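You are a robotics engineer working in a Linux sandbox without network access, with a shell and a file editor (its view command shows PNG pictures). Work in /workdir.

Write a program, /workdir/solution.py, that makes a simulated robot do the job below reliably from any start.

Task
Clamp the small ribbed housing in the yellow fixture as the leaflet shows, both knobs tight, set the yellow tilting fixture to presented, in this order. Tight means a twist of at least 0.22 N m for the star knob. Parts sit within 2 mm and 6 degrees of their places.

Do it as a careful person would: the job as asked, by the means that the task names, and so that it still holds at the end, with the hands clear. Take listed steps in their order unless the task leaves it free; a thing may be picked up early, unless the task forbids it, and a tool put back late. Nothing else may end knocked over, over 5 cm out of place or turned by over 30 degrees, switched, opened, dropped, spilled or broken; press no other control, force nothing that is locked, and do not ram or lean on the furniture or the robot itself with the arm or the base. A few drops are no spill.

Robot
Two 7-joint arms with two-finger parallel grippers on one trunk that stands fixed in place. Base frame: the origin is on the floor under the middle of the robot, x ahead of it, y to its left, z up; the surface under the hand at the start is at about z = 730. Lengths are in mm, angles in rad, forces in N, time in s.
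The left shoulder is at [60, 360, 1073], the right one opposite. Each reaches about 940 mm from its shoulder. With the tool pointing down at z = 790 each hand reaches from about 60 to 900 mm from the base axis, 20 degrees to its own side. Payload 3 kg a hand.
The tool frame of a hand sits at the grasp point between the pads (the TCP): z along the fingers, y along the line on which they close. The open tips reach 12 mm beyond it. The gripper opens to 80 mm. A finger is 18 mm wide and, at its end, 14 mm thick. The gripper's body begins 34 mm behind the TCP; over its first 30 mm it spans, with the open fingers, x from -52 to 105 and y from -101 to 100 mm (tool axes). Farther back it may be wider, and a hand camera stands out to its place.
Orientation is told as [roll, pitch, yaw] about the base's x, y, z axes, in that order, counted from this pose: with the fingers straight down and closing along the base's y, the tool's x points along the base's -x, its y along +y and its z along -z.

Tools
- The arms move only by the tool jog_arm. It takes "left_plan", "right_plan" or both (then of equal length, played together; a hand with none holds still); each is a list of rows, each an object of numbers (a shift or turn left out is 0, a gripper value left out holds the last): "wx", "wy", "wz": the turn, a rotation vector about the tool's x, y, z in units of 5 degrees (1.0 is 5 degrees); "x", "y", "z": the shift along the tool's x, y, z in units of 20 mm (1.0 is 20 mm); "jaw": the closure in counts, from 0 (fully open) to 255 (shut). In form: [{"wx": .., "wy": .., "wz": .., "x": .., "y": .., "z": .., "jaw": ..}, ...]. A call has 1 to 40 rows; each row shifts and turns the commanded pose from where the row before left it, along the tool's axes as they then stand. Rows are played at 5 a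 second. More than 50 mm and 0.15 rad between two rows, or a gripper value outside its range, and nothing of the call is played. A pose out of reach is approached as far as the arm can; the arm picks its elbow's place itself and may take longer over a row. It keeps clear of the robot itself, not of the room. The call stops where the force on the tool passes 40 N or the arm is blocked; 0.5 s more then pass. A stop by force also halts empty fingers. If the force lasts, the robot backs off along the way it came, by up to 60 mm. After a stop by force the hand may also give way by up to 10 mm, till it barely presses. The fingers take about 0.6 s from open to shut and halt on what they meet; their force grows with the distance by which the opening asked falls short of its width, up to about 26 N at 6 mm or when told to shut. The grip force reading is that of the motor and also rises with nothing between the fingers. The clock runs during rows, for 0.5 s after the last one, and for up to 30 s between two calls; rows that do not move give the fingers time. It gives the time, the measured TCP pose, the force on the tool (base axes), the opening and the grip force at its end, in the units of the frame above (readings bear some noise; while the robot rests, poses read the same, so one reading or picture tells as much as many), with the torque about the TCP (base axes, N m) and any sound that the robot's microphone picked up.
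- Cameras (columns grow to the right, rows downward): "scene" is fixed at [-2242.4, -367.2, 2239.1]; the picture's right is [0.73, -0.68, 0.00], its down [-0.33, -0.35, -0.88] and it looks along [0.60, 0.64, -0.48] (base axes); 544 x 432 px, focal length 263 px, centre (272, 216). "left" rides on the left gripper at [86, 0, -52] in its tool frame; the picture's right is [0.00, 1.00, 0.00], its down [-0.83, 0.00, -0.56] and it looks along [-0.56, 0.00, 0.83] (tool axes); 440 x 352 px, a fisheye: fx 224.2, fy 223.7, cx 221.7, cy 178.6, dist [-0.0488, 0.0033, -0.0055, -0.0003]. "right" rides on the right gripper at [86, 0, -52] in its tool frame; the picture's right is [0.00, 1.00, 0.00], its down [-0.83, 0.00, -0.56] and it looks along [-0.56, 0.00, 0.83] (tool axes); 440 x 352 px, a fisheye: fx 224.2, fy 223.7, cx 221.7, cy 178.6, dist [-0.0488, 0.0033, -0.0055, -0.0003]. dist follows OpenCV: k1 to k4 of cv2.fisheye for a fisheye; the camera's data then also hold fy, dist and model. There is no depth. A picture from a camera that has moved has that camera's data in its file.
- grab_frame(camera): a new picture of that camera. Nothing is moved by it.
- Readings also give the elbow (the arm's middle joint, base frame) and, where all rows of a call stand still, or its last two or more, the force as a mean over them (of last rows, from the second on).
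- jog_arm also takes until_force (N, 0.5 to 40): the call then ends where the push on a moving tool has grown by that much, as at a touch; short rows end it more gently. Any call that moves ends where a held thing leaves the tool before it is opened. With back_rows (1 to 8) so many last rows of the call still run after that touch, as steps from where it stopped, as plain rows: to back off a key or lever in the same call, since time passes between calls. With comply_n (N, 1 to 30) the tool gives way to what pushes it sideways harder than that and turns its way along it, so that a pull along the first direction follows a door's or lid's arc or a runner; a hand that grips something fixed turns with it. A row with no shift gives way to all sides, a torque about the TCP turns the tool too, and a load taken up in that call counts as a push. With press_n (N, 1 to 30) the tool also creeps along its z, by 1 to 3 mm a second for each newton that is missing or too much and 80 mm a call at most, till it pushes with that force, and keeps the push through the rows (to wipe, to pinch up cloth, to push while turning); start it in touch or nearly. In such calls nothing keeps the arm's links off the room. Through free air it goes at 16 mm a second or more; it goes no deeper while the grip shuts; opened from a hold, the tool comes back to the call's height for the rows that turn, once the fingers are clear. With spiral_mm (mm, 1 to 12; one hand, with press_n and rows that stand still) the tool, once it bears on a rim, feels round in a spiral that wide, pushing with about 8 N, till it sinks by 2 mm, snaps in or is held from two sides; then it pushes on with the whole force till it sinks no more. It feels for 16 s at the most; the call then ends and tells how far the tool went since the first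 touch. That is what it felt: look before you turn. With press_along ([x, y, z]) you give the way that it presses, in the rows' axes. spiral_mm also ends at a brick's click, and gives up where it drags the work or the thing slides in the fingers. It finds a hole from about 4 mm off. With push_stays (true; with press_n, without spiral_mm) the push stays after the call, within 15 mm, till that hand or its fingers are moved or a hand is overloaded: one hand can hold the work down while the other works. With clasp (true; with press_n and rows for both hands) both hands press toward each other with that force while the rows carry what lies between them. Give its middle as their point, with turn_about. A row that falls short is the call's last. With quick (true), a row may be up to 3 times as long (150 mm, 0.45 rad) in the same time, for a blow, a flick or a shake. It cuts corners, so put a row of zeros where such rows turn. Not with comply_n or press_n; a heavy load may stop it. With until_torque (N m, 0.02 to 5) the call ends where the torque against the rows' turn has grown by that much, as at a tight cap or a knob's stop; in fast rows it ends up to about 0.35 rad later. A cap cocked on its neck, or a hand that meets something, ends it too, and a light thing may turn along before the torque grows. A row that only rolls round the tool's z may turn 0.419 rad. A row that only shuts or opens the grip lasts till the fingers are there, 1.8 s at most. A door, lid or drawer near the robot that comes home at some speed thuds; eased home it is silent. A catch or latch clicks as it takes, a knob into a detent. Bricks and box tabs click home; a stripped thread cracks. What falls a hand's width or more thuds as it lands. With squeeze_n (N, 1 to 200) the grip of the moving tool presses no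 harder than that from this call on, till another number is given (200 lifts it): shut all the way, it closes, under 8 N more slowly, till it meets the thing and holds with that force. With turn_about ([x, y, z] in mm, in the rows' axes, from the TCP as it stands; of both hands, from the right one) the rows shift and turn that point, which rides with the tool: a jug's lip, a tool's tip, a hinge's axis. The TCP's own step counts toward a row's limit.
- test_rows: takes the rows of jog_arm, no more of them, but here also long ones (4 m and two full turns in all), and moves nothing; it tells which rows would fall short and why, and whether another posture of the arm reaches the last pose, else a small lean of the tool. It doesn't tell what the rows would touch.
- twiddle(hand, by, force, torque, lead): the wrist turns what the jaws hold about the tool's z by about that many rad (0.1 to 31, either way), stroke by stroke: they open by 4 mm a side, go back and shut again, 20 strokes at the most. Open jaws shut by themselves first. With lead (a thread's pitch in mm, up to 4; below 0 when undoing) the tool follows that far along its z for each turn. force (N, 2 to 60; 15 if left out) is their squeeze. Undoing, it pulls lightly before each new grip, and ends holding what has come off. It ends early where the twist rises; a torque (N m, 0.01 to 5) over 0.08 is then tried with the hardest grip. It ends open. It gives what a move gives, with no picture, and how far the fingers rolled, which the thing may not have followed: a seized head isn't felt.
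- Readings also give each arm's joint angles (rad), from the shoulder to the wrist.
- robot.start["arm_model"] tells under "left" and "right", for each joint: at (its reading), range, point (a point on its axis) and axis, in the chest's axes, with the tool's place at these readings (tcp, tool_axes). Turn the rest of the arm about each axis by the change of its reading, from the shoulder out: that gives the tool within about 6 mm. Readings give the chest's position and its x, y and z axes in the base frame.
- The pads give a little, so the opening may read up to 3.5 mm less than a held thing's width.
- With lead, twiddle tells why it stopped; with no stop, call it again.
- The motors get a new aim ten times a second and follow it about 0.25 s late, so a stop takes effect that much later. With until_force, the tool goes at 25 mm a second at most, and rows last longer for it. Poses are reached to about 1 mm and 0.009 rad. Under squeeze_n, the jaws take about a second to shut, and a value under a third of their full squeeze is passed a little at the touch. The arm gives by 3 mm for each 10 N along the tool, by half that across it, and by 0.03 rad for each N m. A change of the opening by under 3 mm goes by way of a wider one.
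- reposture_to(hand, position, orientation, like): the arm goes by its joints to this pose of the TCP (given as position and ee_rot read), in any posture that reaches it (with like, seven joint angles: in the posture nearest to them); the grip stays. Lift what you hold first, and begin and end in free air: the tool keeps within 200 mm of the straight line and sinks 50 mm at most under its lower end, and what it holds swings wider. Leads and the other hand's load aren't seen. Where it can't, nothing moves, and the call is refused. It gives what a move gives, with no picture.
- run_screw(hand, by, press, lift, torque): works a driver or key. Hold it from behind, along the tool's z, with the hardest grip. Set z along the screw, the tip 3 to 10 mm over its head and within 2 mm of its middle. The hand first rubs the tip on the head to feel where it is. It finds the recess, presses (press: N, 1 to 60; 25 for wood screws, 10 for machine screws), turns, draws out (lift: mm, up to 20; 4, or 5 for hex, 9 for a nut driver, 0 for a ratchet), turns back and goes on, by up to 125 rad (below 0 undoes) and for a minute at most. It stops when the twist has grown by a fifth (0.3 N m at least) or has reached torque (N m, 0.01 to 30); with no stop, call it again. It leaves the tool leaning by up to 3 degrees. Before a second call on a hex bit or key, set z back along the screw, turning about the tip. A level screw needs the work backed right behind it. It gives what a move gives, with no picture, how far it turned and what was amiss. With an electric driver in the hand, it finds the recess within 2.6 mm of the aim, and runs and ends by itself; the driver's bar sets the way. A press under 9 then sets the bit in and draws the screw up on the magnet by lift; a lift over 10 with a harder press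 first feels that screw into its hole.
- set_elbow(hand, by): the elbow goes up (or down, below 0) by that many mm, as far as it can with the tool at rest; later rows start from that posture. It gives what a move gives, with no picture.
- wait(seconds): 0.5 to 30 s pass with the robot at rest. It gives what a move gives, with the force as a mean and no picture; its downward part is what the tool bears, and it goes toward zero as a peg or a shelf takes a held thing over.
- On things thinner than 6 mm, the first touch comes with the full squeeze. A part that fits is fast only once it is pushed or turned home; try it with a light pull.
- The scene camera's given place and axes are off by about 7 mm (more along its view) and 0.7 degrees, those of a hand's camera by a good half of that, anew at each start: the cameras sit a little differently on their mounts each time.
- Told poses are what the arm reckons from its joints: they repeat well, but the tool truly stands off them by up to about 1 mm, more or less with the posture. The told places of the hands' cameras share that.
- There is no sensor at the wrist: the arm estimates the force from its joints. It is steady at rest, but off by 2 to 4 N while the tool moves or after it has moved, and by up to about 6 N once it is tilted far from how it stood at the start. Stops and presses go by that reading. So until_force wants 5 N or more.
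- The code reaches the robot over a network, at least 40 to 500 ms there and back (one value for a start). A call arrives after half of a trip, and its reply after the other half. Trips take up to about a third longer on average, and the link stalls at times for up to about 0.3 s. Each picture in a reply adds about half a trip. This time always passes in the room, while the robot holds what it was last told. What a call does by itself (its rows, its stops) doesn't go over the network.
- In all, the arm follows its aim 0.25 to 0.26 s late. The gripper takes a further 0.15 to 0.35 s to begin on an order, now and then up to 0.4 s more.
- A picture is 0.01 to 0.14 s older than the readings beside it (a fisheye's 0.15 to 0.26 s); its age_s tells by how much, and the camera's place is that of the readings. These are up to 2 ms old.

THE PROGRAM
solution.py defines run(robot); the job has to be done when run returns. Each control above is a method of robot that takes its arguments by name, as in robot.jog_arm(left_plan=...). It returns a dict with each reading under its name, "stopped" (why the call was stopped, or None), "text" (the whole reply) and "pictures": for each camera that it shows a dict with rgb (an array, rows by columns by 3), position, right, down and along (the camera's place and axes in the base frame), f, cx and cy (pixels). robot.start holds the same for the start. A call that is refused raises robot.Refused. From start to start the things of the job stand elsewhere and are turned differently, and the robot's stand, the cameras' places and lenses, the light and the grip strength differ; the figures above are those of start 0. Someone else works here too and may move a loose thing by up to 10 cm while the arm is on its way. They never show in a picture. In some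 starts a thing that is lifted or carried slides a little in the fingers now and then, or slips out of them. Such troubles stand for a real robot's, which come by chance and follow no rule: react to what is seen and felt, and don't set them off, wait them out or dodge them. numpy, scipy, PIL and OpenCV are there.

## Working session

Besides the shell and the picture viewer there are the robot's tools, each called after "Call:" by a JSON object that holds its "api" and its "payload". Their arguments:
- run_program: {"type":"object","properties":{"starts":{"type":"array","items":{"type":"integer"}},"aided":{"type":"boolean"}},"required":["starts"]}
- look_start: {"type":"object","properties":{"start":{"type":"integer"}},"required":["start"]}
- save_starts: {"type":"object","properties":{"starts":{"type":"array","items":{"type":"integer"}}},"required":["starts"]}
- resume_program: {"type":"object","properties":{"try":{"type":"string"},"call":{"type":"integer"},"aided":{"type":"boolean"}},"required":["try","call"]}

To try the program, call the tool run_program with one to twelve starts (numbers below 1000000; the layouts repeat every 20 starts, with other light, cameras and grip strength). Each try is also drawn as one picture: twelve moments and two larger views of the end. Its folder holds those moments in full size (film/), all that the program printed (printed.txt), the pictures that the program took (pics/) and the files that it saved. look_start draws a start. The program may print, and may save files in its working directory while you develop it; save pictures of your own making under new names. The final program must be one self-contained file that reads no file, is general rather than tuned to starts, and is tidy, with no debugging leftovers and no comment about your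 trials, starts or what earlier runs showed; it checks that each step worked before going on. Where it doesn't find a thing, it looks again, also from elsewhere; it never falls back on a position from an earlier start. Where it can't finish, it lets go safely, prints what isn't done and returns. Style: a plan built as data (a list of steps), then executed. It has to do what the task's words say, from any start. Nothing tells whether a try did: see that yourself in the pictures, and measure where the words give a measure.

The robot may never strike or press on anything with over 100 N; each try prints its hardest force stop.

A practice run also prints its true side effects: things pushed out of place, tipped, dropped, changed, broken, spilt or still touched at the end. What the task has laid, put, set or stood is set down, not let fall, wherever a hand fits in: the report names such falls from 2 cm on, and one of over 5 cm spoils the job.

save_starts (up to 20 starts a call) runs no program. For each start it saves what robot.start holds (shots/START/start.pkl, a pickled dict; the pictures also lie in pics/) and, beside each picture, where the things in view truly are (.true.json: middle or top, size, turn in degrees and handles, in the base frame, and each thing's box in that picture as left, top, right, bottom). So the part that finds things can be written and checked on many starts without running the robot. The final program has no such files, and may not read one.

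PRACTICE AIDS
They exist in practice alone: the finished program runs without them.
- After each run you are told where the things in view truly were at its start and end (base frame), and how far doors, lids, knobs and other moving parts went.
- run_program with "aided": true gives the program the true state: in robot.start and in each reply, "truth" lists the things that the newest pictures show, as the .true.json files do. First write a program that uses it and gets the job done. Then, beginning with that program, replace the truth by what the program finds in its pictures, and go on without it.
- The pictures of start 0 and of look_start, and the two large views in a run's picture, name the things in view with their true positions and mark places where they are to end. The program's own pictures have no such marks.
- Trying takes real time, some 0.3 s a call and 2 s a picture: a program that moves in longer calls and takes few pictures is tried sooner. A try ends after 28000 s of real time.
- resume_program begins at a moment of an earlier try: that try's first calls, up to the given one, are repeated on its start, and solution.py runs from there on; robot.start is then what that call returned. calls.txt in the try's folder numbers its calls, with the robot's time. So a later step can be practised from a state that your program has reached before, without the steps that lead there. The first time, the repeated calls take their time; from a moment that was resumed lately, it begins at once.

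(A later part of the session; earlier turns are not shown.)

```bash
cd /workdir/dev; L=../runs/023_start17/log.txt; wc -l $L; cut -c1-190 $L | head -190
```

```text
564 ../runs/023_start17/log.txt
[0 0s]   spot_leaflets ['[771, 83, 730]y4', '[769, -517, 730]y0'] 
[0 0s] survey 
[3 6s]   pic 0 survey right [571, -206, 1050]y0t25
[5 9s]   pic 1 survey right [573, 34, 1050]y0t25
[7 12s]   pic 2 survey right [562, 84, 895]y-0t0
[9 15s]   pic 3 survey right [573, 84, 945]y-55t0
[11 22s]   pic 4 survey right [572, 84, 945]y90t0
[11 22s]   fit_cameras [ 1.71  2.28 -2.97] [-0.23 -0.57  0.01] F [577.47  81.39 730.27] -0.04 sup 0.80 
[14 29s]   pic 5 survey left [577, 372, 1049]y0t25
[16 32s]   pic 6 survey left [576, 131, 1051]y0t25
[18 35s]   pic 7 survey left [568, 82, 895]y-0t0
[20 39s]   pic 8 survey left [578, 81, 945]y55t0
[22 45s]   pic 9 survey left [577, 82, 945]y-90t0
[22 45s]   fit_cameras [2.66 1.1  2.06] [-0.31  0.37  0.07] F [577.88  82.89 730.12] 0.02 sup 0.82 
[22 45s]   spot_leaflets ['[777, 85, 730]y4', '[774, -527, 730]y0'] (1.3)
[22 45s]   notice h[392, 288, 730]y-64 s[692, 234, 730]y99 s[610, 401, 730]y144 k[716, 13, 730]y54 k[579, -135, 730]y29 (16.0)
[22 45s] install the housing
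[22 45s]   easiest_carry housing [392, 288, 730]y-64 left [392, 288, 768]y-64t0 (0, 0, 55, True) open 79 -> seat [578, 83, 790]y-90 cost 0.6 
[22 45s] approach 
[24 65s]   pic 10 approach left [392, 288, 828]y-64t0
[24 65s]   notice h[391, 288, 730]y-63 s[692, 234, 730]y99 s[610, 401, 730]y144 k[716, 13, 730]y54 k[579, -135, 730]y29 
[24 65s] take 
[26 71s]   feel left 0.0 
[28 75s] insert 
[29 75s]   pic 11 insert left [391, 288, 828]y-63t0
[29 75s]   fit_in_hand [ 0.52 -0.52 -0.64 -0.28 -1.07  0.02] sup 0.65 n 421 
[32 81s] aim 
[33 81s]   pic 12 aim left [578, 83, 859]y-90t1
[33 81s]   fit_in_hand [-0.1   0.04  0.06  0.18 -0.08 -0.11] sup 0.63 n 421 
[33 81s]   fit_near fixture [-0.3   0.04 -0.36 -0.05 -0.01 -0.02] sup 0.57 n 87 
[35 84s]   pic 13 aim left [578, 83, 848]y-90t1
[35 84s]   fit_in_hand [ 0.06  0.02  0.14 -0.24  0.24  0.01] sup 0.65 n 421 
[35 84s]   fit_near fixture [-0.03  0.08 -0.4  -0.05 -0.01 -0.02] sup 0.58 n 82 
[37 88s]   stop left stopped in row 10 (left hand): the force on the tool changed [578.0, 82.0, 828.0] F [ 1.4  0.8 -1.3] T [-0.14  0.12  0.1 ] w 54.1
[38 90s]   stop left stopped in row 3 (left hand): the force on the tool changed  [578.0, 82.0, 828.0] F [ 0.1  0.5 -1.3] T [-0.14  0.02  0.07] w 54.1
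[38 90s]   feel left 6.5 
[40 94s] check_seat 
[41 94s]   pic 14 check_seat left [578, 83, 889]y-90t1
[41 94s]   fit_near fixture [-0.15  0.04 -0.26 -0.05  0.01 -0.08] sup 0.67 n 244 
[41 94s]   fit_near part [-0.36  0.33  1.26  0.21 -0.08 -0.47] sup 0.61 n 422 
[41 94s] install the left strap
[41 94s]   easiest_carry strap [610, 401, 730]y144 left [610, 401, 744]y-36t0 (0, 180, 22, True) open 46 -> seat [578, 163, 834]y90 cost 0.2 
[41 94s] approach 
[45 100s]   pic 15 approach left [608, 401, 805]y-36t0
[45 100s]   notice s[609, 401, 730]y143 s[692, 234, 730]y99 k[716, 13, 730]y54 k[579, -135, 730]y29 
[45 100s] take 
[47 105s]   feel left 0.0 
[49 109s] insert 
[50 109s]   pic 16 insert left [610, 401, 805]y-37t0
[50 109s]   fit_in_hand [-2.29 -0.66  0.9   0.09 -0.07  0.36] sup 0.66 n 117 
[52 114s] aim 
[53 114s]   pic 17 aim left [578, 165, 889]y-90t0
[53 114s]   fit_in_hand [ 0.64  0.2  -0.58 -0.31  0.5  -1.07] sup 0.58 n 119 
[53 114s]   fit_near fixture [-0.14 -0.04 -0.18 -0.05  0.05 -0.02] sup 0.74 n 173 
[55 116s]   pic 18 aim left [578, 165, 878]y-91t0
[55 116s]   fit_in_hand [-0.05 -0.05 -0.06 -0.12 -0.26  0.15] sup 0.65 n 119 
[55 116s]   fit_near fixture [-0.38 -0.02 -0.09 -0.04  0.04 -0.05] sup 0.76 n 154 
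[57 121s]   stop left stopped in row 12 (left hand): the force on the tool changed [578.0, 164.0, 848.0] F [1.  0.3 0.1] T [-0.17  0.17 -0.07] w 21.3
[58 122s]   stop left stopped in row 3 (left hand): the force on the tool changed  [578.0, 163.0, 848.0] F [1.  0.  0.4] T [-0.1   0.13 -0.04] w 21.3
[58 122s]   feel left 5.0 
[60 126s] check_seat 
[61 126s]   pic 19 check_seat left [579, 164, 908]y-90t0
[61 126s]   fit_near fixture [ 0.13 -0.12 -0.   -0.04  0.07  0.01] sup 0.75 n 230 
[61 126s]   fit_near part [ 0.83 -0.02 -0.47 -0.3  -0.07  0.2 ] sup 0.66 n 106 
[61 126s] install the right strap
[61 126s]   easiest_carry strap [692, 234, 730]y99 left [692, 234, 744]y-126t0 (0, 135, 50, False) open 74 -> stage [378, 3, 730]y180 cost 7.0 
[61 126s] approach 
[65 132s]   pic 20 approach left [692, 234, 804]y-126t0
[65 132s]   notice s[693, 237, 730]y99 k[716, 13, 730]y54 k[579, -135, 730]y29 
[65 132s] take 
[67 137s]   feel left 0.0 
[69 141s] lay_down 
[73 152s]   stop left stopped in row 14 (left hand): the force on the tool changed [377.0, 2.0, 744.0] F [ 1.1  0.5 -0.1] T [ 0.06  0.25 -0.03] w 21.3
[74 153s]   stop left stopped in row 2 (left hand): the force on the tool changed  [377.0, 2.0, 744.0] F [0.9 0.2 0.1] T [ 0.    0.19 -0.04] w 21.3
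[74 153s]   feel left 7.5 
[77 156s]   pic 21 lay_down left [377, 4, 804]y-45t0
[77 156s]   notice s[376, 4, 730]y135 k[716, 13, 730]y54 k[579, -135, 730]y29 
[77 156s]   easiest_carry strap [376, 4, 730]y135 left [376, 4, 744]y135t0 (0, 0, 22, True) open 46 -> seat [578, 3, 834]y-90 cost 0.1 
[77 156s] approach 
[80 165s]   pic 22 approach left [377, 3, 804]y135t0
[80 165s]   notice s[378, 3, 730]y135 k[716, 13, 730]y54 k[579, -135, 730]y29 
[80 165s] take 
[82 170s]   feel left 0.0 
[84 174s] insert 
[85 174s]   pic 23 insert left [378, 4, 804]y136t0
[85 174s]   fit_in_hand [-1.81 -0.88  0.7   0.2   0.75  1.27] sup 0.67 n 114 
[87 181s] aim 
[88 181s]   pic 24 aim left [578, 3, 890]y-89t1
[88 181s]   fit_in_hand [ 0.16  0.48 -0.14  0.19  0.2  -1.17] sup 0.65 n 106 
[88 181s]   fit_near fixture [-0.17  0.46 -0.17 -0.01 -0.01 -0.02] sup 0.65 n 177 
[90 183s]   pic 25 aim left [578, 6, 878]y-90t1
[90 183s]   fit_in_hand [ 0.28  0.33 -0.21 -0.06  0.24  0.14] sup 0.67 n 106 
[90 183s]   fit_near fixture [ 0.08  0.71 -0.25 -0.01 -0.   -0.02] sup 0.62 n 172 
[92 188s]   stop left stopped in row 13 (left hand): the force on the tool changed [579.0, 4.0, 848.0] F [0.9 0.2 0.2] T [0.   0.12 0.04] w 21.3
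[93 189s]   stop left stopped in row 3 (left hand): the force on the tool changed  [578.0, 4.0, 848.0] F [0.4 0.2 0.2] T [-0.02  0.11  0.06] w 21.3
[93 189s]   feel left 5.0 
[95 193s] check_seat 
[96 193s]   pic 26 check_seat left [578, 5, 908]y-90t1
[96 193s]   fit_near fixture [-0.13  0.43 -0.23 -0.   -0.02  0.01] sup 0.65 n 200 
[96 193s]   fit_near part [-0.42  0.56  0.99  0.1  -3.24 -0.36] sup 0.73 n 123 
[96 193s] install the left knob
[96 193s]   easiest_carry knob [579, -135, 730]y29 right [579, -136, 752]y89t10 (0, 60, 34, True) open 58 -> seat [578, 163, 851]y-15 cost 1.5 
[96 193s] approach 
[100 204s]   pic 27 approach right [580, -134, 813]y89t10
[100 204s]   notice k[579, -137, 730]y30 k[716, 13, 730]y54 
[100 204s] take 
[102 209s]   feel left 0.0 
[104 212s] insert 
[105 212s]   pic 28 insert right [579, -138, 812]y90t10
[105 212s]   fit_in_hand [-1.45 -0.11 -0.43 -0.51 -0.12  1.68] sup 0.43 n 148 
[108 219s] aim 
[109 219s]   pic 29 aim right [576, 161, 897]y47t10
[109 219s]   fit_in_hand [ 2.37  0.41 -0.67 -0.01 -0.92 -1.26] sup 0.55 n 147 
[109 219s]   fit_near fixture [-0.63 -1.23 -0.16  0.01  0.   -0.08] sup 0.87 n 178 
[111 221s]   pic 30 aim right [577, 162, 885]y47t9
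[111 221s]   fit_in_hand [ 0.35  0.01 -0.16  0.07  0.14 -0.04] sup 0.52 n 147 
[111 221s]   fit_near fixture [-0.62 -1.21 -0.27  0.    0.01 -0.11] sup 0.86 n 176 
[113 224s]   stop right stopped in row 5 (right hand): the force on the tool changed [578.0, 162.0, 879.0] F [ 0.1 -1.1  2.2] T [0.08 0.07 0.08] w 32.5
[114 226s]   stop right stopped in row 3 (right hand): the force on the tool changed [578.0, 162.0, 879.0] F [ 0.  -0.6  2.1] T [-0.01  0.    0.09] w 32.5
[114 226s]   feel left 11.9 
[115 227s] aim 
[116 227s]   pic 31 aim right [578, 162, 889]y47t9
[116 227s]   fit_in_hand [-0.2   0.02  0.2   0.23 -0.37 -0.14] sup 0.51 n 147 
[116 227s]   fit_near fixture [-0.5  -0.98 -0.24 -0.    0.01 -0.06] sup 0.88 n 177 
[118 229s]   pic 32 aim right [578, 161, 885]y47t9
[118 229s]   fit_in_hand [ 0.2  -0.03 -0.17  0.43  0.26  1.48] sup 0.49 n 147 
[118 229s]   fit_near fixture [-0.78 -1.24 -0.18 -0.    0.   -0.08] sup 0.86 n 178 
[120 233s]   stop right stopped in row 5 (right hand): the force on the tool changed [578.0, 162.0, 878.0] F [ 0.  -1.4  0.3] T [0.06 0.01 0.02] w 32.5
[121 234s]   stop right stopped in row 3 (right hand): the force on the tool changed [577.0, 162.0, 878.0] F [ 0.8  0.7 -1.2] T [-0.24  0.   -0.02] w 32.5
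[121 234s]   feel left 11.4 
[122 235s] aim 
[123 235s]   pic 33 aim right [578, 162, 889]y47t9
[123 235s]   fit_in_hand [-0.26 -0.2   0.17 -0.05 -0.17 -0.57] sup 0.53 n 148 
[123 235s]   fit_near fixture [-0.78 -1.39 -0.15  0.02  0.   -0.08] sup 0.88 n 178 
[125 237s]   pic 34 aim right [578, 162, 885]y47t9
[125 237s]   fit_in_hand [ 0.02  0.09 -0.03 -0.25 -0.08 -0.39] sup 0.52 n 147 
[125 237s]   fit_near fixture [-0.29 -1.5  -0.15  0.02  0.02 -0.08] sup 0.87 n 178 
[127 240s]   stop right stopped in row 4 (right hand): the force on the tool changed [577.0, 162.0, 878.0] F [0.6 0.2 1.2] T [-0.08  0.12  0.09] w 32.5
[128 242s]   stop right stopped in row 3 (right hand): the force on the tool changed [577.0, 162.0, 877.0] F [ 1.1 -0.2  2.3] T [-0.16  0.24  0.07] w 32.5
[128 242s]   feel left 10.5 
[129 243s] PRINT   trouble: the left knob does not slide home
[129 243s] recover 
[129 243s] lay_down 
[133 253s]   stop right stopped in row 14 (right hand): the force on the tool change [378.0, -157.0, 752.0] F [ 3.1 -1.5  3.3] T [0.12 0.28 0.09] w 32.5
[134 254s]   stop right stopped in row 2 (right hand): the force on the tool changed [378.0, -157.0, 752.0] F [ 1.6 -1.4  3.9] T [-0.1   0.09  0.1 ] w 32.5
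[134 254s]   feel left 8.6 
[137 257s]   pic 35 lay_down right [379, -157, 811]y31t8
[137 257s]   notice k[379, -157, 730]y30 k[716, 13, 730]y54 
[138 257s]   pic 36 recover left [420, 440, 1099]y-0t0
[139 257s]   pic 37 recover right [379, -157, 811]y31t8
[139 257s] install the left knob
[139 257s]   easiest_carry knob [379, -157, 730]y30 left [379, -157, 752]y-90t0 (0, 240, 34, True) open 58 -> seat [578, 163, 851]y105 cost 0.5 
[139 257s] approach 
[143 269s]   pic 38 approach left [380, -156, 811]y-90t0
[143 269s]   notice k[380, -154, 730]y30 k[716, 13, 730]y54 
[143 269s] take 
[145 274s]   feel left 0.0 
[147 278s] insert 
[148 278s]   pic 39 insert left [381, -154, 813]y-90t0
[148 278s]   fit_in_hand [ 0.72 -0.36  0.73  0.07 -1.01  0.28] sup 0.61 n 149 
[150 283s] aim 
[151 283s]   pic 40 aim left [578, 163, 896]y-15t1
[151 283s]   fit_in_hand [-0.18 -0.09  0.16 -0.19  0.36 -0.44] sup 0.58 n 151 
[151 283s]   fit_near fixture [ 0.1   0.26 -0.4   0.01 -0.06  0.04] sup 0.90 n 307 
[153 285s]   pic 41 aim left [579, 164, 887]y-15t1
[153 285s]   fit_in_hand [-0.   -0.05 -0.02 -0.24 -0.27 -0.13] sup 0.62 n 151 
[153 285s]   fit_near fixture [ 0.05  0.29 -0.16  0.   -0.04  0.1 ] sup 0.89 n 307 
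[155 289s]   stop left stopped in row 7 (left hand): the force on the tool changed  [578.0, 162.0, 874.0] F [ 0.2  1.1 -0.3] T [-0.19  0.03  0.1 ] w 33.0
[156 290s]   stop left stopped in row 2 (left hand): the force on the tool changed  [578.0, 162.0, 874.0] F [ 0.4  1.1 -0.4] T [-0.18  0.06  0.12] w 33.0
[156 290s]   feel left 5.5 
[158 294s] check_seat 
[159 294s]   pic 42 check_seat left [578, 163, 934]y-15t1
[159 294s]   fit_near fixture [ 0.    0.39 -0.42  0.03 -0.08  0.06] sup 0.90 n 313 
[159 294s]   fit_near part [-0.02  0.11 -0.04 -0.35 -0.15 -0.18] sup 0.73 n 170 
[159 294s] run_down the left knob
[159 294s]   free_yaws ('left', np.float64(-172.5), np.float64(37.5)) 
[162 298s]   pic 43 run_down left [578, 163, 896]y38t0
[162 298s]   fit_near fixture [ 0.04 -0.1  -0.32  0.   -0.01 -0.06] sup 0.91 n 218 
[163 301s]   feel left 0.0 
[166 308s]   stroke False wound 188 w 32.8 Tz 0.01 F [ 0.1  1.2 -0.3] 
[169 318s]   stroke False wound 398 w 32.8 Tz -0.03 F [ 4.7  1.5 -1. ] 
[172 326s]   stroke False wound 608 w 33.3 Tz 0.02 F [0.3 2.1 2.4] 
[175 335s]   stroke False wound 818 w 32.8 Tz -0.06 F [0.9 1.7 1.1] 
[178 345s]   stroke False wound 1028 w 32.8 Tz -0.05 F [-0.2  0.5  0.4] 
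[181 354s]   stroke False wound 1208 w 32.8 Tz 0.14 F [-1.1  1.5  2.8] 
[184 363s]   stroke False wound 1418 w 33.0 Tz -0.07 F [1.6 1.5 0.1] 
[187 371s]   stroke False wound 1598 w 33.0 Tz -0.04 F [ 0.1  0.4 -0.3] 
[190 380s]   stroke False wound 1808 w 32.8 Tz 0.05 F [-0.3  0.8 -0.6] 
[193 388s]   stroke False wound 1908 w 32.8 Tz -0.01 F [1.8 1.4 1.2] 
[195 391s] install the right knob
```

```bash
cd /workdir; ls; ls dev dev/src; wc -l dev/src/*; cat dev/src/80_job.py
```

```text
__pycache__
dev
pics
runs
shots
solution.py
start0
dev:
a.png
b.png
ba.py
c.png
c1.py
c2.py
c3.py
c4.py
c5.py
dv.py
e1.py
e2.py
e3.py
e4.py
e5.py
e6.py
g1.py
g2.py
g3.py
geo.py
grp0.png
grp1.png
grp2.png
grp3.png
hooks.py
layouts.pkl
layouts.py
lib.py
mk.sh
mods.py
off6L.npy
show.py
src
t1.py
t10.py
t11.py
t12.py
t13.py
t2.py
t3.py
t4.py
t5.py
t6.py
t7.py
t8.py
t9.py

dev/src:
10_base.py
20_models.py
25_parts.py
30_view.py
40_find.py
50_arm.py
60_grasp.py
70_bench.py
80_job.py
90_plan.py
  193 dev/src/10_base.py
  103 dev/src/20_models.py
   89 dev/src/25_parts.py
  124 dev/src/30_view.py
  208 dev/src/40_find.py
  235 dev/src/50_arm.py
  203 dev/src/60_grasp.py
   60 dev/src/70_bench.py
  360 dev/src/80_job.py
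   44 dev/src/90_plan.py
 1619 total
# ---------------------------------------------------------------- the job

PARKING = {"left": tool_at(420, 440, 1100), "right": tool_at(420, -440, 1100)}
KNOB_OPENING, KNOB_GRIP = 52.0, KNOB_TIGHT + 21.0
TURNS_TO_CONTACT = (KNOB_STARTED - KNOB_TIGHT) / THREAD_PITCH


class Job:
    """The steps of the job. Each raises Trouble if it fails, and can then be tried again."""

    def __init__(self, robot):
        self.robot = robot
        self.arms = [Arm(robot, side) for side in SHOULDERS]
        self.bench = Bench()
        self.load = None
        self.calibrated = set()
        self.rounds = 0
        self.wound = {}

    # ------------------------------------------------------------ moving about

    def move(self, arm, goal, width=None, then=()):
        """Go round all that is known to a pose, setting the jaws on the way."""
        balls = [hand_balls(round(arm.width)), hand_balls(round(arm.width if width is None else width))]
        if self.load and self.load.arm is arm:
            balls += [box.balls(11) for box in placed(self.load.thing.kind.boxes, self.load.held)]
        way = route(arm, arm.pose, goal, np.vstack(balls), self.bench.boxes())
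        if way is None or not arm.could_follow([*way, *then]):
            arm.shunned += then[:1]
            raise Trouble(f"the {arm.side} arm finds no way to its goal")
        first, halfway, last, _ = way
        arm.go(first)
        if width is not None and abs(arm.width - width) > 2:
            arm.set_jaws(width)
        arm.go(halfway, last)
        arm.go(goal)

    def park(self, but=None):
        for arm in self.arms:
            if arm is not but and apart(arm.pose, PARKING[arm.side])[0] > 20:
                self.move(arm, PARKING[arm.side])

    def hover(self, arm, pose, width=None, height=HOVER):
        self.park(but=arm)
        self.move(arm, raised(pose, height), width, [pose])

    def descend(self, arm, pose):
        if arm.feel(pose) > 3:
            arm.shunned.append(pose)
            raise Trouble(f"the {arm.side} hand met something on its way down")

    def let_go(self, arm):
        arm.set_jaws(release_width(arm.width))
        self.load = None
        arm.go(raised(arm.pose, HOVER), step=15)

    def recover(self):
        """After a trouble: set down what is held, and let go of what is fixed."""
        if self.load and self.load.arm.width > 3:
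            self.lay_aside()
        self.load = None
        for arm in self.arms:
            if arm.width > 3 and arm.read("gripper_force") > 8:
                arm.set_jaws(release_width(arm.width))
            arm.look()

    # ------------------------------------------------------------ looking about

    def looks_from(self, arm, poses):
        """Pictures from those of some poses that the arm can come to."""
        self.park(but=arm)
        views = []
        for pose in poses:
            try:
                self.move(arm, arm.drawn_in(pose), FULLY_OPEN)
            except Trouble:
                continue
            views.append(arm.look())
        return views

    def overviews(self, arm):
        """Poses high over the arm's half of the table; they differ from round to round."""
        side = np.sign(arm.shoulder[1])
        x, z, pitch = ((0, 320, 25), (-130, 270, 20), (10, 250, 10))[self.rounds % 3]
        return [self.bench.fixture @ tool_at(x, side * y, z, 0, pitch) for y in (290, 50)]

    def find_fixture(self):
        views = [View(self.robot.start["pictures"][arm.side], arm, arm.width) for arm in self.arms]
        for arm, y in itertools.product(self.arms, (400, 150)):
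            if spot_fixture(views) is None:
                arm.go(tool_at(560, np.sign(arm.shoulder[1]) * y, 1150, 0, 10))
                views.append(arm.look())
        self.bench.fixture = spot_fixture(views)
        if self.bench.fixture is None:
            raise Trouble("the fixture is not to be seen")
        self.bench.leaflets = spot_leaflets(views, self.bench.fixture)

    def survey(self):
        """Look over the table with both hands, and learn how their cameras sit on their mounts."""
        bench, views = self.bench, []
        for arm in sorted(self.arms, key=lambda arm: apart(arm.pose, PARKING[arm.side])[0], reverse=True):
            own = self.looks_from(arm, self.overviews(arm))
            if arm not in self.calibrated:
                side = np.sign(arm.shoulder[1])
                close = ((-10, 165, 0), (0, 215, side * 55), (0, 215, -side * 90))
                own += self.looks_from(arm, [bench.fixture @ tool_at(x, 0, z, yaw) for x, z, yaw in close])
                mount, fixture, support = fit_cameras(own, bench.fixture)
                if support < 0.55 or len(own) < 4:
                    self.rounds += 1
                    raise Trouble(f"the {arm.side} camera's pictures do not fit the fixture")
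                arm.mount, bench.fixture = mount, fixture
                self.calibrated.add(arm)
            views += own
        self.rounds += 1
        bench.leaflets = spot_leaflets(views, bench.fixture) or bench.leaflets
        bench.loose = []
        bench.notice(views, bench.fixture, 520)

    def look_for(self, arm, kind, place):
        """Look for a part that is not where it was: from higher up, then all over the table."""
        for view in self.looks_from(arm, [tool_at(*place[:2, 3], TABLE + 210, 0, 20)]):
            self.bench.notice([view], place, 200)
        if self.bench.lacks(kind):
            self.survey()

    # ------------------------------------------------------------ handling parts

    def install(self, seat):
        """Bring a part to its seat, by way of a better place on the table if need be."""
        for _ in range(8):
            if seat.name in self.bench.seated:
                return
            if self.bench.lacks(seat.kind):
                self.survey()
            carry = easiest_carry(self.arms, self.bench, seat)
            if carry is None:
                self.bench.loose = []
                for arm in self.arms:
                    arm.shunned.clear()
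                raise Trouble(f"no {seat.kind.name} is in sight and within reach")
            pose = self.approach(carry)
            if pose is None:
                continue
            if len(carry.trail):
                self.drag(carry, pose)
                continue
            self.take(carry.grasp, pose)
            if carry.seated:
                self.insert(seat, carry.destination)
            else:
                self.lay_down(carry.destination)
        raise Trouble(f"{seat.name} has not come to its seat")

    def approach(self, carry):
        """Hover over a part and look. Returns the tool's pose for it, or None if the plan is stale."""
        bench, grasp = self.bench, carry.grasp
        arm, kind, planned = grasp.arm, grasp.thing.kind, grasp.thing.pose
        self.hover(arm, planned @ inverse(grasp.held), grasp.opening)
        bench.forget(grasp.thing)
        bench.notice([arm.look()], planned, 150)
        thing, lies = bench.lying_at(kind, planned)
        if thing is None:
            if bench.lacks(kind):
                self.look_for(arm, kind, planned)
            return None
        pose = lies @ inverse(grasp.held)
        if len(carry.trail):
            return carry.trail[0] if apart(pose, carry.trail[0])[0] < 2 else None
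        room = approach_gaps(arm, pose[None], grasp.opening, bench.boxes(without=thing))[0]
        return pose if room >= LEAST_GAP else None

    def drag(self, carry, pose):
        arm, kind = carry.grasp.arm, carry.grasp.thing.kind
        self.descend(arm, raised(pose, 5))
        thing, _ = self.bench.lying_at(kind, carry.grasp.thing.pose)
        self.bench.forget(thing)
        if arm.feel(raised(pose, -5), step=3) < 1:
            arm.go(raised(pose, HOVER))
            return self.look_for(arm, kind, pose)
        depth = arm.pose[2, 3] - pose[2, 3] - 1.5
        arm.glide(*raised(carry.trail, depth), until_force=2.5 * TOUCH)
        arm.go(raised(arm.pose, HOVER), step=15)
        self.bench.notice([arm.look()], arm.pose, 150)

    def take(self, grasp, pose):
        """Grip a part from the hover, and lift it."""
        arm, kind, lies = grasp.arm, grasp.thing.kind, pose @ grasp.held
        self.bench.forget(self.bench.lying_at(kind, lies)[0])
        arm.go(raised(pose, HOVER - 8))
        self.descend(arm, pose)
        width = arm.set_jaws(0)
        if not (abs(width - grasp.grip.width) < 5 if grasp.grip.square else width > 6):
            raise Trouble(f"the {arm.side} hand closed to {width:.0f} mm on the {kind.name}")
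        self.load = grasp
        arm.go(raised(pose, HOVER), step=15)

    def measure_load(self):
        """See how the part sits in the fingers. Returns the picture."""
        arm, kind = self.load.arm, self.load.thing.kind
        view = arm.look()
        if arm.width < 3:
            raise Trouble(f"the {kind.name} slipped from the {arm.side} hand")
        held, fit = fit_in_hand(view, kind, self.load.held)
        if fit.support < 0.3:
            raise Trouble(f"the {kind.name} sits oddly in the {arm.side} hand")
        self.load = self.load._replace(held=held)
        return view

    def lay_down(self, place):
        arm, kind = self.load.arm, self.load.thing.kind
        pose = place @ inverse(self.load.held)
        self.hover(arm, pose)
        if arm.feel(raised(pose, -8)) > 28:
            arm.shunned.append(pose)
            raise Trouble(f"the place for the {kind.name} is not free")
        self.let_go(arm)
        self.bench.notice([arm.look()], place, 150)

    def lay_aside(self):
        boxes = self.bench.boxes()
        places = [flat(*spot, yaw) for spot in free_spots(self.arms, self.bench.fixture, boxes)[:8]
                  for yaw in range(0, 360, 30)]
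        ways = carries([self.load], places, boxes, False, 1) if places else []
        if not ways:
            raise Trouble(f"there is no room to set the {self.load.thing.kind.name} down")
        self.lay_down(ways[0].destination)

    def aim(self, seat, place):
        """Bring the held part just over its seat, by sight. Returns its seated pose as seen."""
        arm, in_fixture = self.load.arm, inverse(self.bench.fixture) @ place
        for _ in range(3):
            view = self.measure_load()
            carried = arm.pose @ self.load.held
            place = self.bench.fixture_in(view, [Thing(seat.kind, carried)]) @ in_fixture
            if seat.kind is KNOB:
                place = place @ flat(0, 0, 0, yaw_of(inverse(place) @ carried))
            distance, angle = apart(carried, raised(place, seat.lead + 6))
            arm.go(raised(place, seat.lead + 6) @ inverse(self.load.held), step=10)
            if distance < 1.5 and angle < 1.5:
                break
        return place

    def insert(self, seat, place):
        """Carry the held part to its seat, slide it home, let go, and look whether it sits."""
        arm = self.load.arm
        self.measure_load()
        self.hover(arm, place @ inverse(self.load.held), height=seat.lead + 16)
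        for _ in range(3):
            seen = self.aim(seat, place)
            if arm.feel(raised(seen, -5) @ inverse(self.load.held), step=3) < 5 + 3:
                break
            arm.go(raised(seen, seat.lead + 10) @ inverse(self.load.held), step=10)
        else:
            raise Trouble(f"{seat.name} does not slide home")
        self.let_go(arm)
        self.check_seat(arm, seat, flat(*place[:3, 3], yaw_of(seen)))

    def check_seat(self, arm, seat, place):
        view = arm.look()
        expected = self.bench.fixture_in(view, [Thing(seat.kind, place)]) @ inverse(self.bench.fixture) @ place
        blockers = placed(FIXTURE_BLOCKERS, self.bench.fixture) + placed(seat.kind.walls, expected)
        pose, fit = fit_near(view, seat.kind.edges, expected, blockers, (1.5, 1.5, 1.5, 2, 2, 4))
        if fit.support < 0.25:
            raise Trouble(f"{seat.name} is not seen on its seat")
        self.bench.seated[seat.name] = Thing(seat.kind, place)

    # ------------------------------------------------------------ turning the knobs

    def free_yaws(self, seat):
        """The arm that can turn a knob in the longest strokes, and its range of yaw there."""
        x, y, _ = apply(self.bench.fixture, seat.place)
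        yaws = np.arange(-240, 241, 5)
        poses = np.array([tool_at(x, y, TABLE + KNOB_GRIP, yaw) for yaw in yaws])
        knob = self.bench.seated[seat.name]
        boxes = fixture_boxes(self.bench.fixture) + [box for pose in self.bench.leaflets for box in placed(LEAFLET, pose)]
        ranges = []
        for arm in self.arms:
            free = approach_gaps(arm, poses, KNOB_OPENING, boxes) >= 6
            for is_free, group in itertools.groupby(zip(free, yaws), key=lambda pair: pair[0]):
                run = [yaw for _, yaw in group]
                if is_free:
                    middle = poses[np.searchsorted(yaws, np.median(run))]
                    ranges.append((min(run[-1] - run[0], 210) - arm.stretch(middle) / 10, arm, run[0], run[-1]))
        if not ranges:
            raise Trouble(f"no hand has room to turn {seat.name}")
        _, arm, low, high = max(ranges, key=lambda entry: entry[0])
        spare = max(high - low - 210, 0) / 2
        return arm, low + spare, high - spare

    def straddle(self, seat):
        """Bring open fingers round a knob. Returns the arm, the knob's pose and the range of yaw."""
        arm, low, high = self.free_yaws(seat)
        knob = self.bench.seated[seat.name].pose
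        pose = tool_at(*knob[:2, 3], TABLE + KNOB_GRIP, high)
        if apart(arm.pose, pose)[0] > 5:
            self.hover(arm, pose, KNOB_OPENING, 30)
            fixture = self.bench.fixture_in(arm.look())
            self.descend(arm, shifted(pose, apply(fixture, seat.place) - apply(self.bench.fixture, seat.place)))
        return arm, low, high

    def stroke(self, arm, seat, low, high, most, torque, rate):
        """Grip a knob and turn it clockwise, by so many degrees at most or up to a torque.

        Returns whether that torque was met; the fingers stay shut.
        """
        knob = self.bench.seated[seat.name].pose
        start = high - (high - yaw_of(knob)) % 30
        now = (low + high) / 2 + wrapped(yaw_of(arm.pose @ POINTING_DOWN) - (low + high) / 2)
        arm.roll(now - start, 20, jaws=KNOB_OPENING)
        if abs(arm.set_jaws(0) - 32) > 5:
            raise Trouble(f"the {arm.side} hand does not find {seat.name}")
        before = arm.pose
        stopped = arm.roll(min(start - low, most), rate, until_torque=torque)
        turned = wrapped(yaw_of(inverse(before) @ arm.pose) - 90) + 90
        self.wound[seat.name] = self.wound.get(seat.name, 0) + turned
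        self.bench.seated[seat.name] = Thing(KNOB, raised(knob, -THREAD_PITCH * turned / 360) @ flat(0, 0, 0, -turned))
        return stopped is not None

    def run_down(self, seat):
        """Screw a knob down till it nearly bears on its strap."""
        arm, low, high = self.straddle(seat)
        while (left := 360 * (TURNS_TO_CONTACT - 0.3) - self.wound.get(seat.name, 0)) > 10:
            if self.stroke(arm, seat, low, high, left, 0.3, 20):
                break
        self.let_go(arm)

    def tighten(self, seat):
        arm, low, high = self.straddle(seat)
        for _ in range(12):
            self.stroke(arm, seat, low, high, 180, 0.35, 4)
            twist = arm.twist()
            arm.set_jaws(KNOB_OPENING)
            if abs(twist - arm.twist()) > 0.3:
                return self.let_go(arm)
        raise Trouble(f"{seat.name} does not come tight")

    # ------------------------------------------------------------ tilting

    def present(self):
        """Pull the lever toward the robot, up to its stop."""
        fixture = self.bench.fixture

        def on_lever(angle, reach=LEVER_GRIP):
            return fixture @ lever(angle) @ tool_at(0, 0, reach, 0, -10)

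        arc = [on_lever(angle) for angle in np.linspace(0, LEVER_TRAVEL, 17)]
        arm = min(self.arms, key=lambda arm: arm.stretch(arc[0]))
        self.park(but=arm)
        self.move(arm, on_lever(0, 190), 50, arc)
        self.descend(arm, arc[0])
        if abs(arm.set_jaws(0) - 22) > 4:
            raise Trouble(f"the {arm.side} hand does not find the lever")
        arm.go(*arc[1:])
        arm.glide(on_lever(LEVER_TRAVEL + 2), step=2, until_force=TOUCH)
        arm.set_jaws(50)
        arm.go(on_lever(LEVER_TRAVEL, 190), step=15)
        arm.look()
        arm.go(raised(arm.pose, 80))
```

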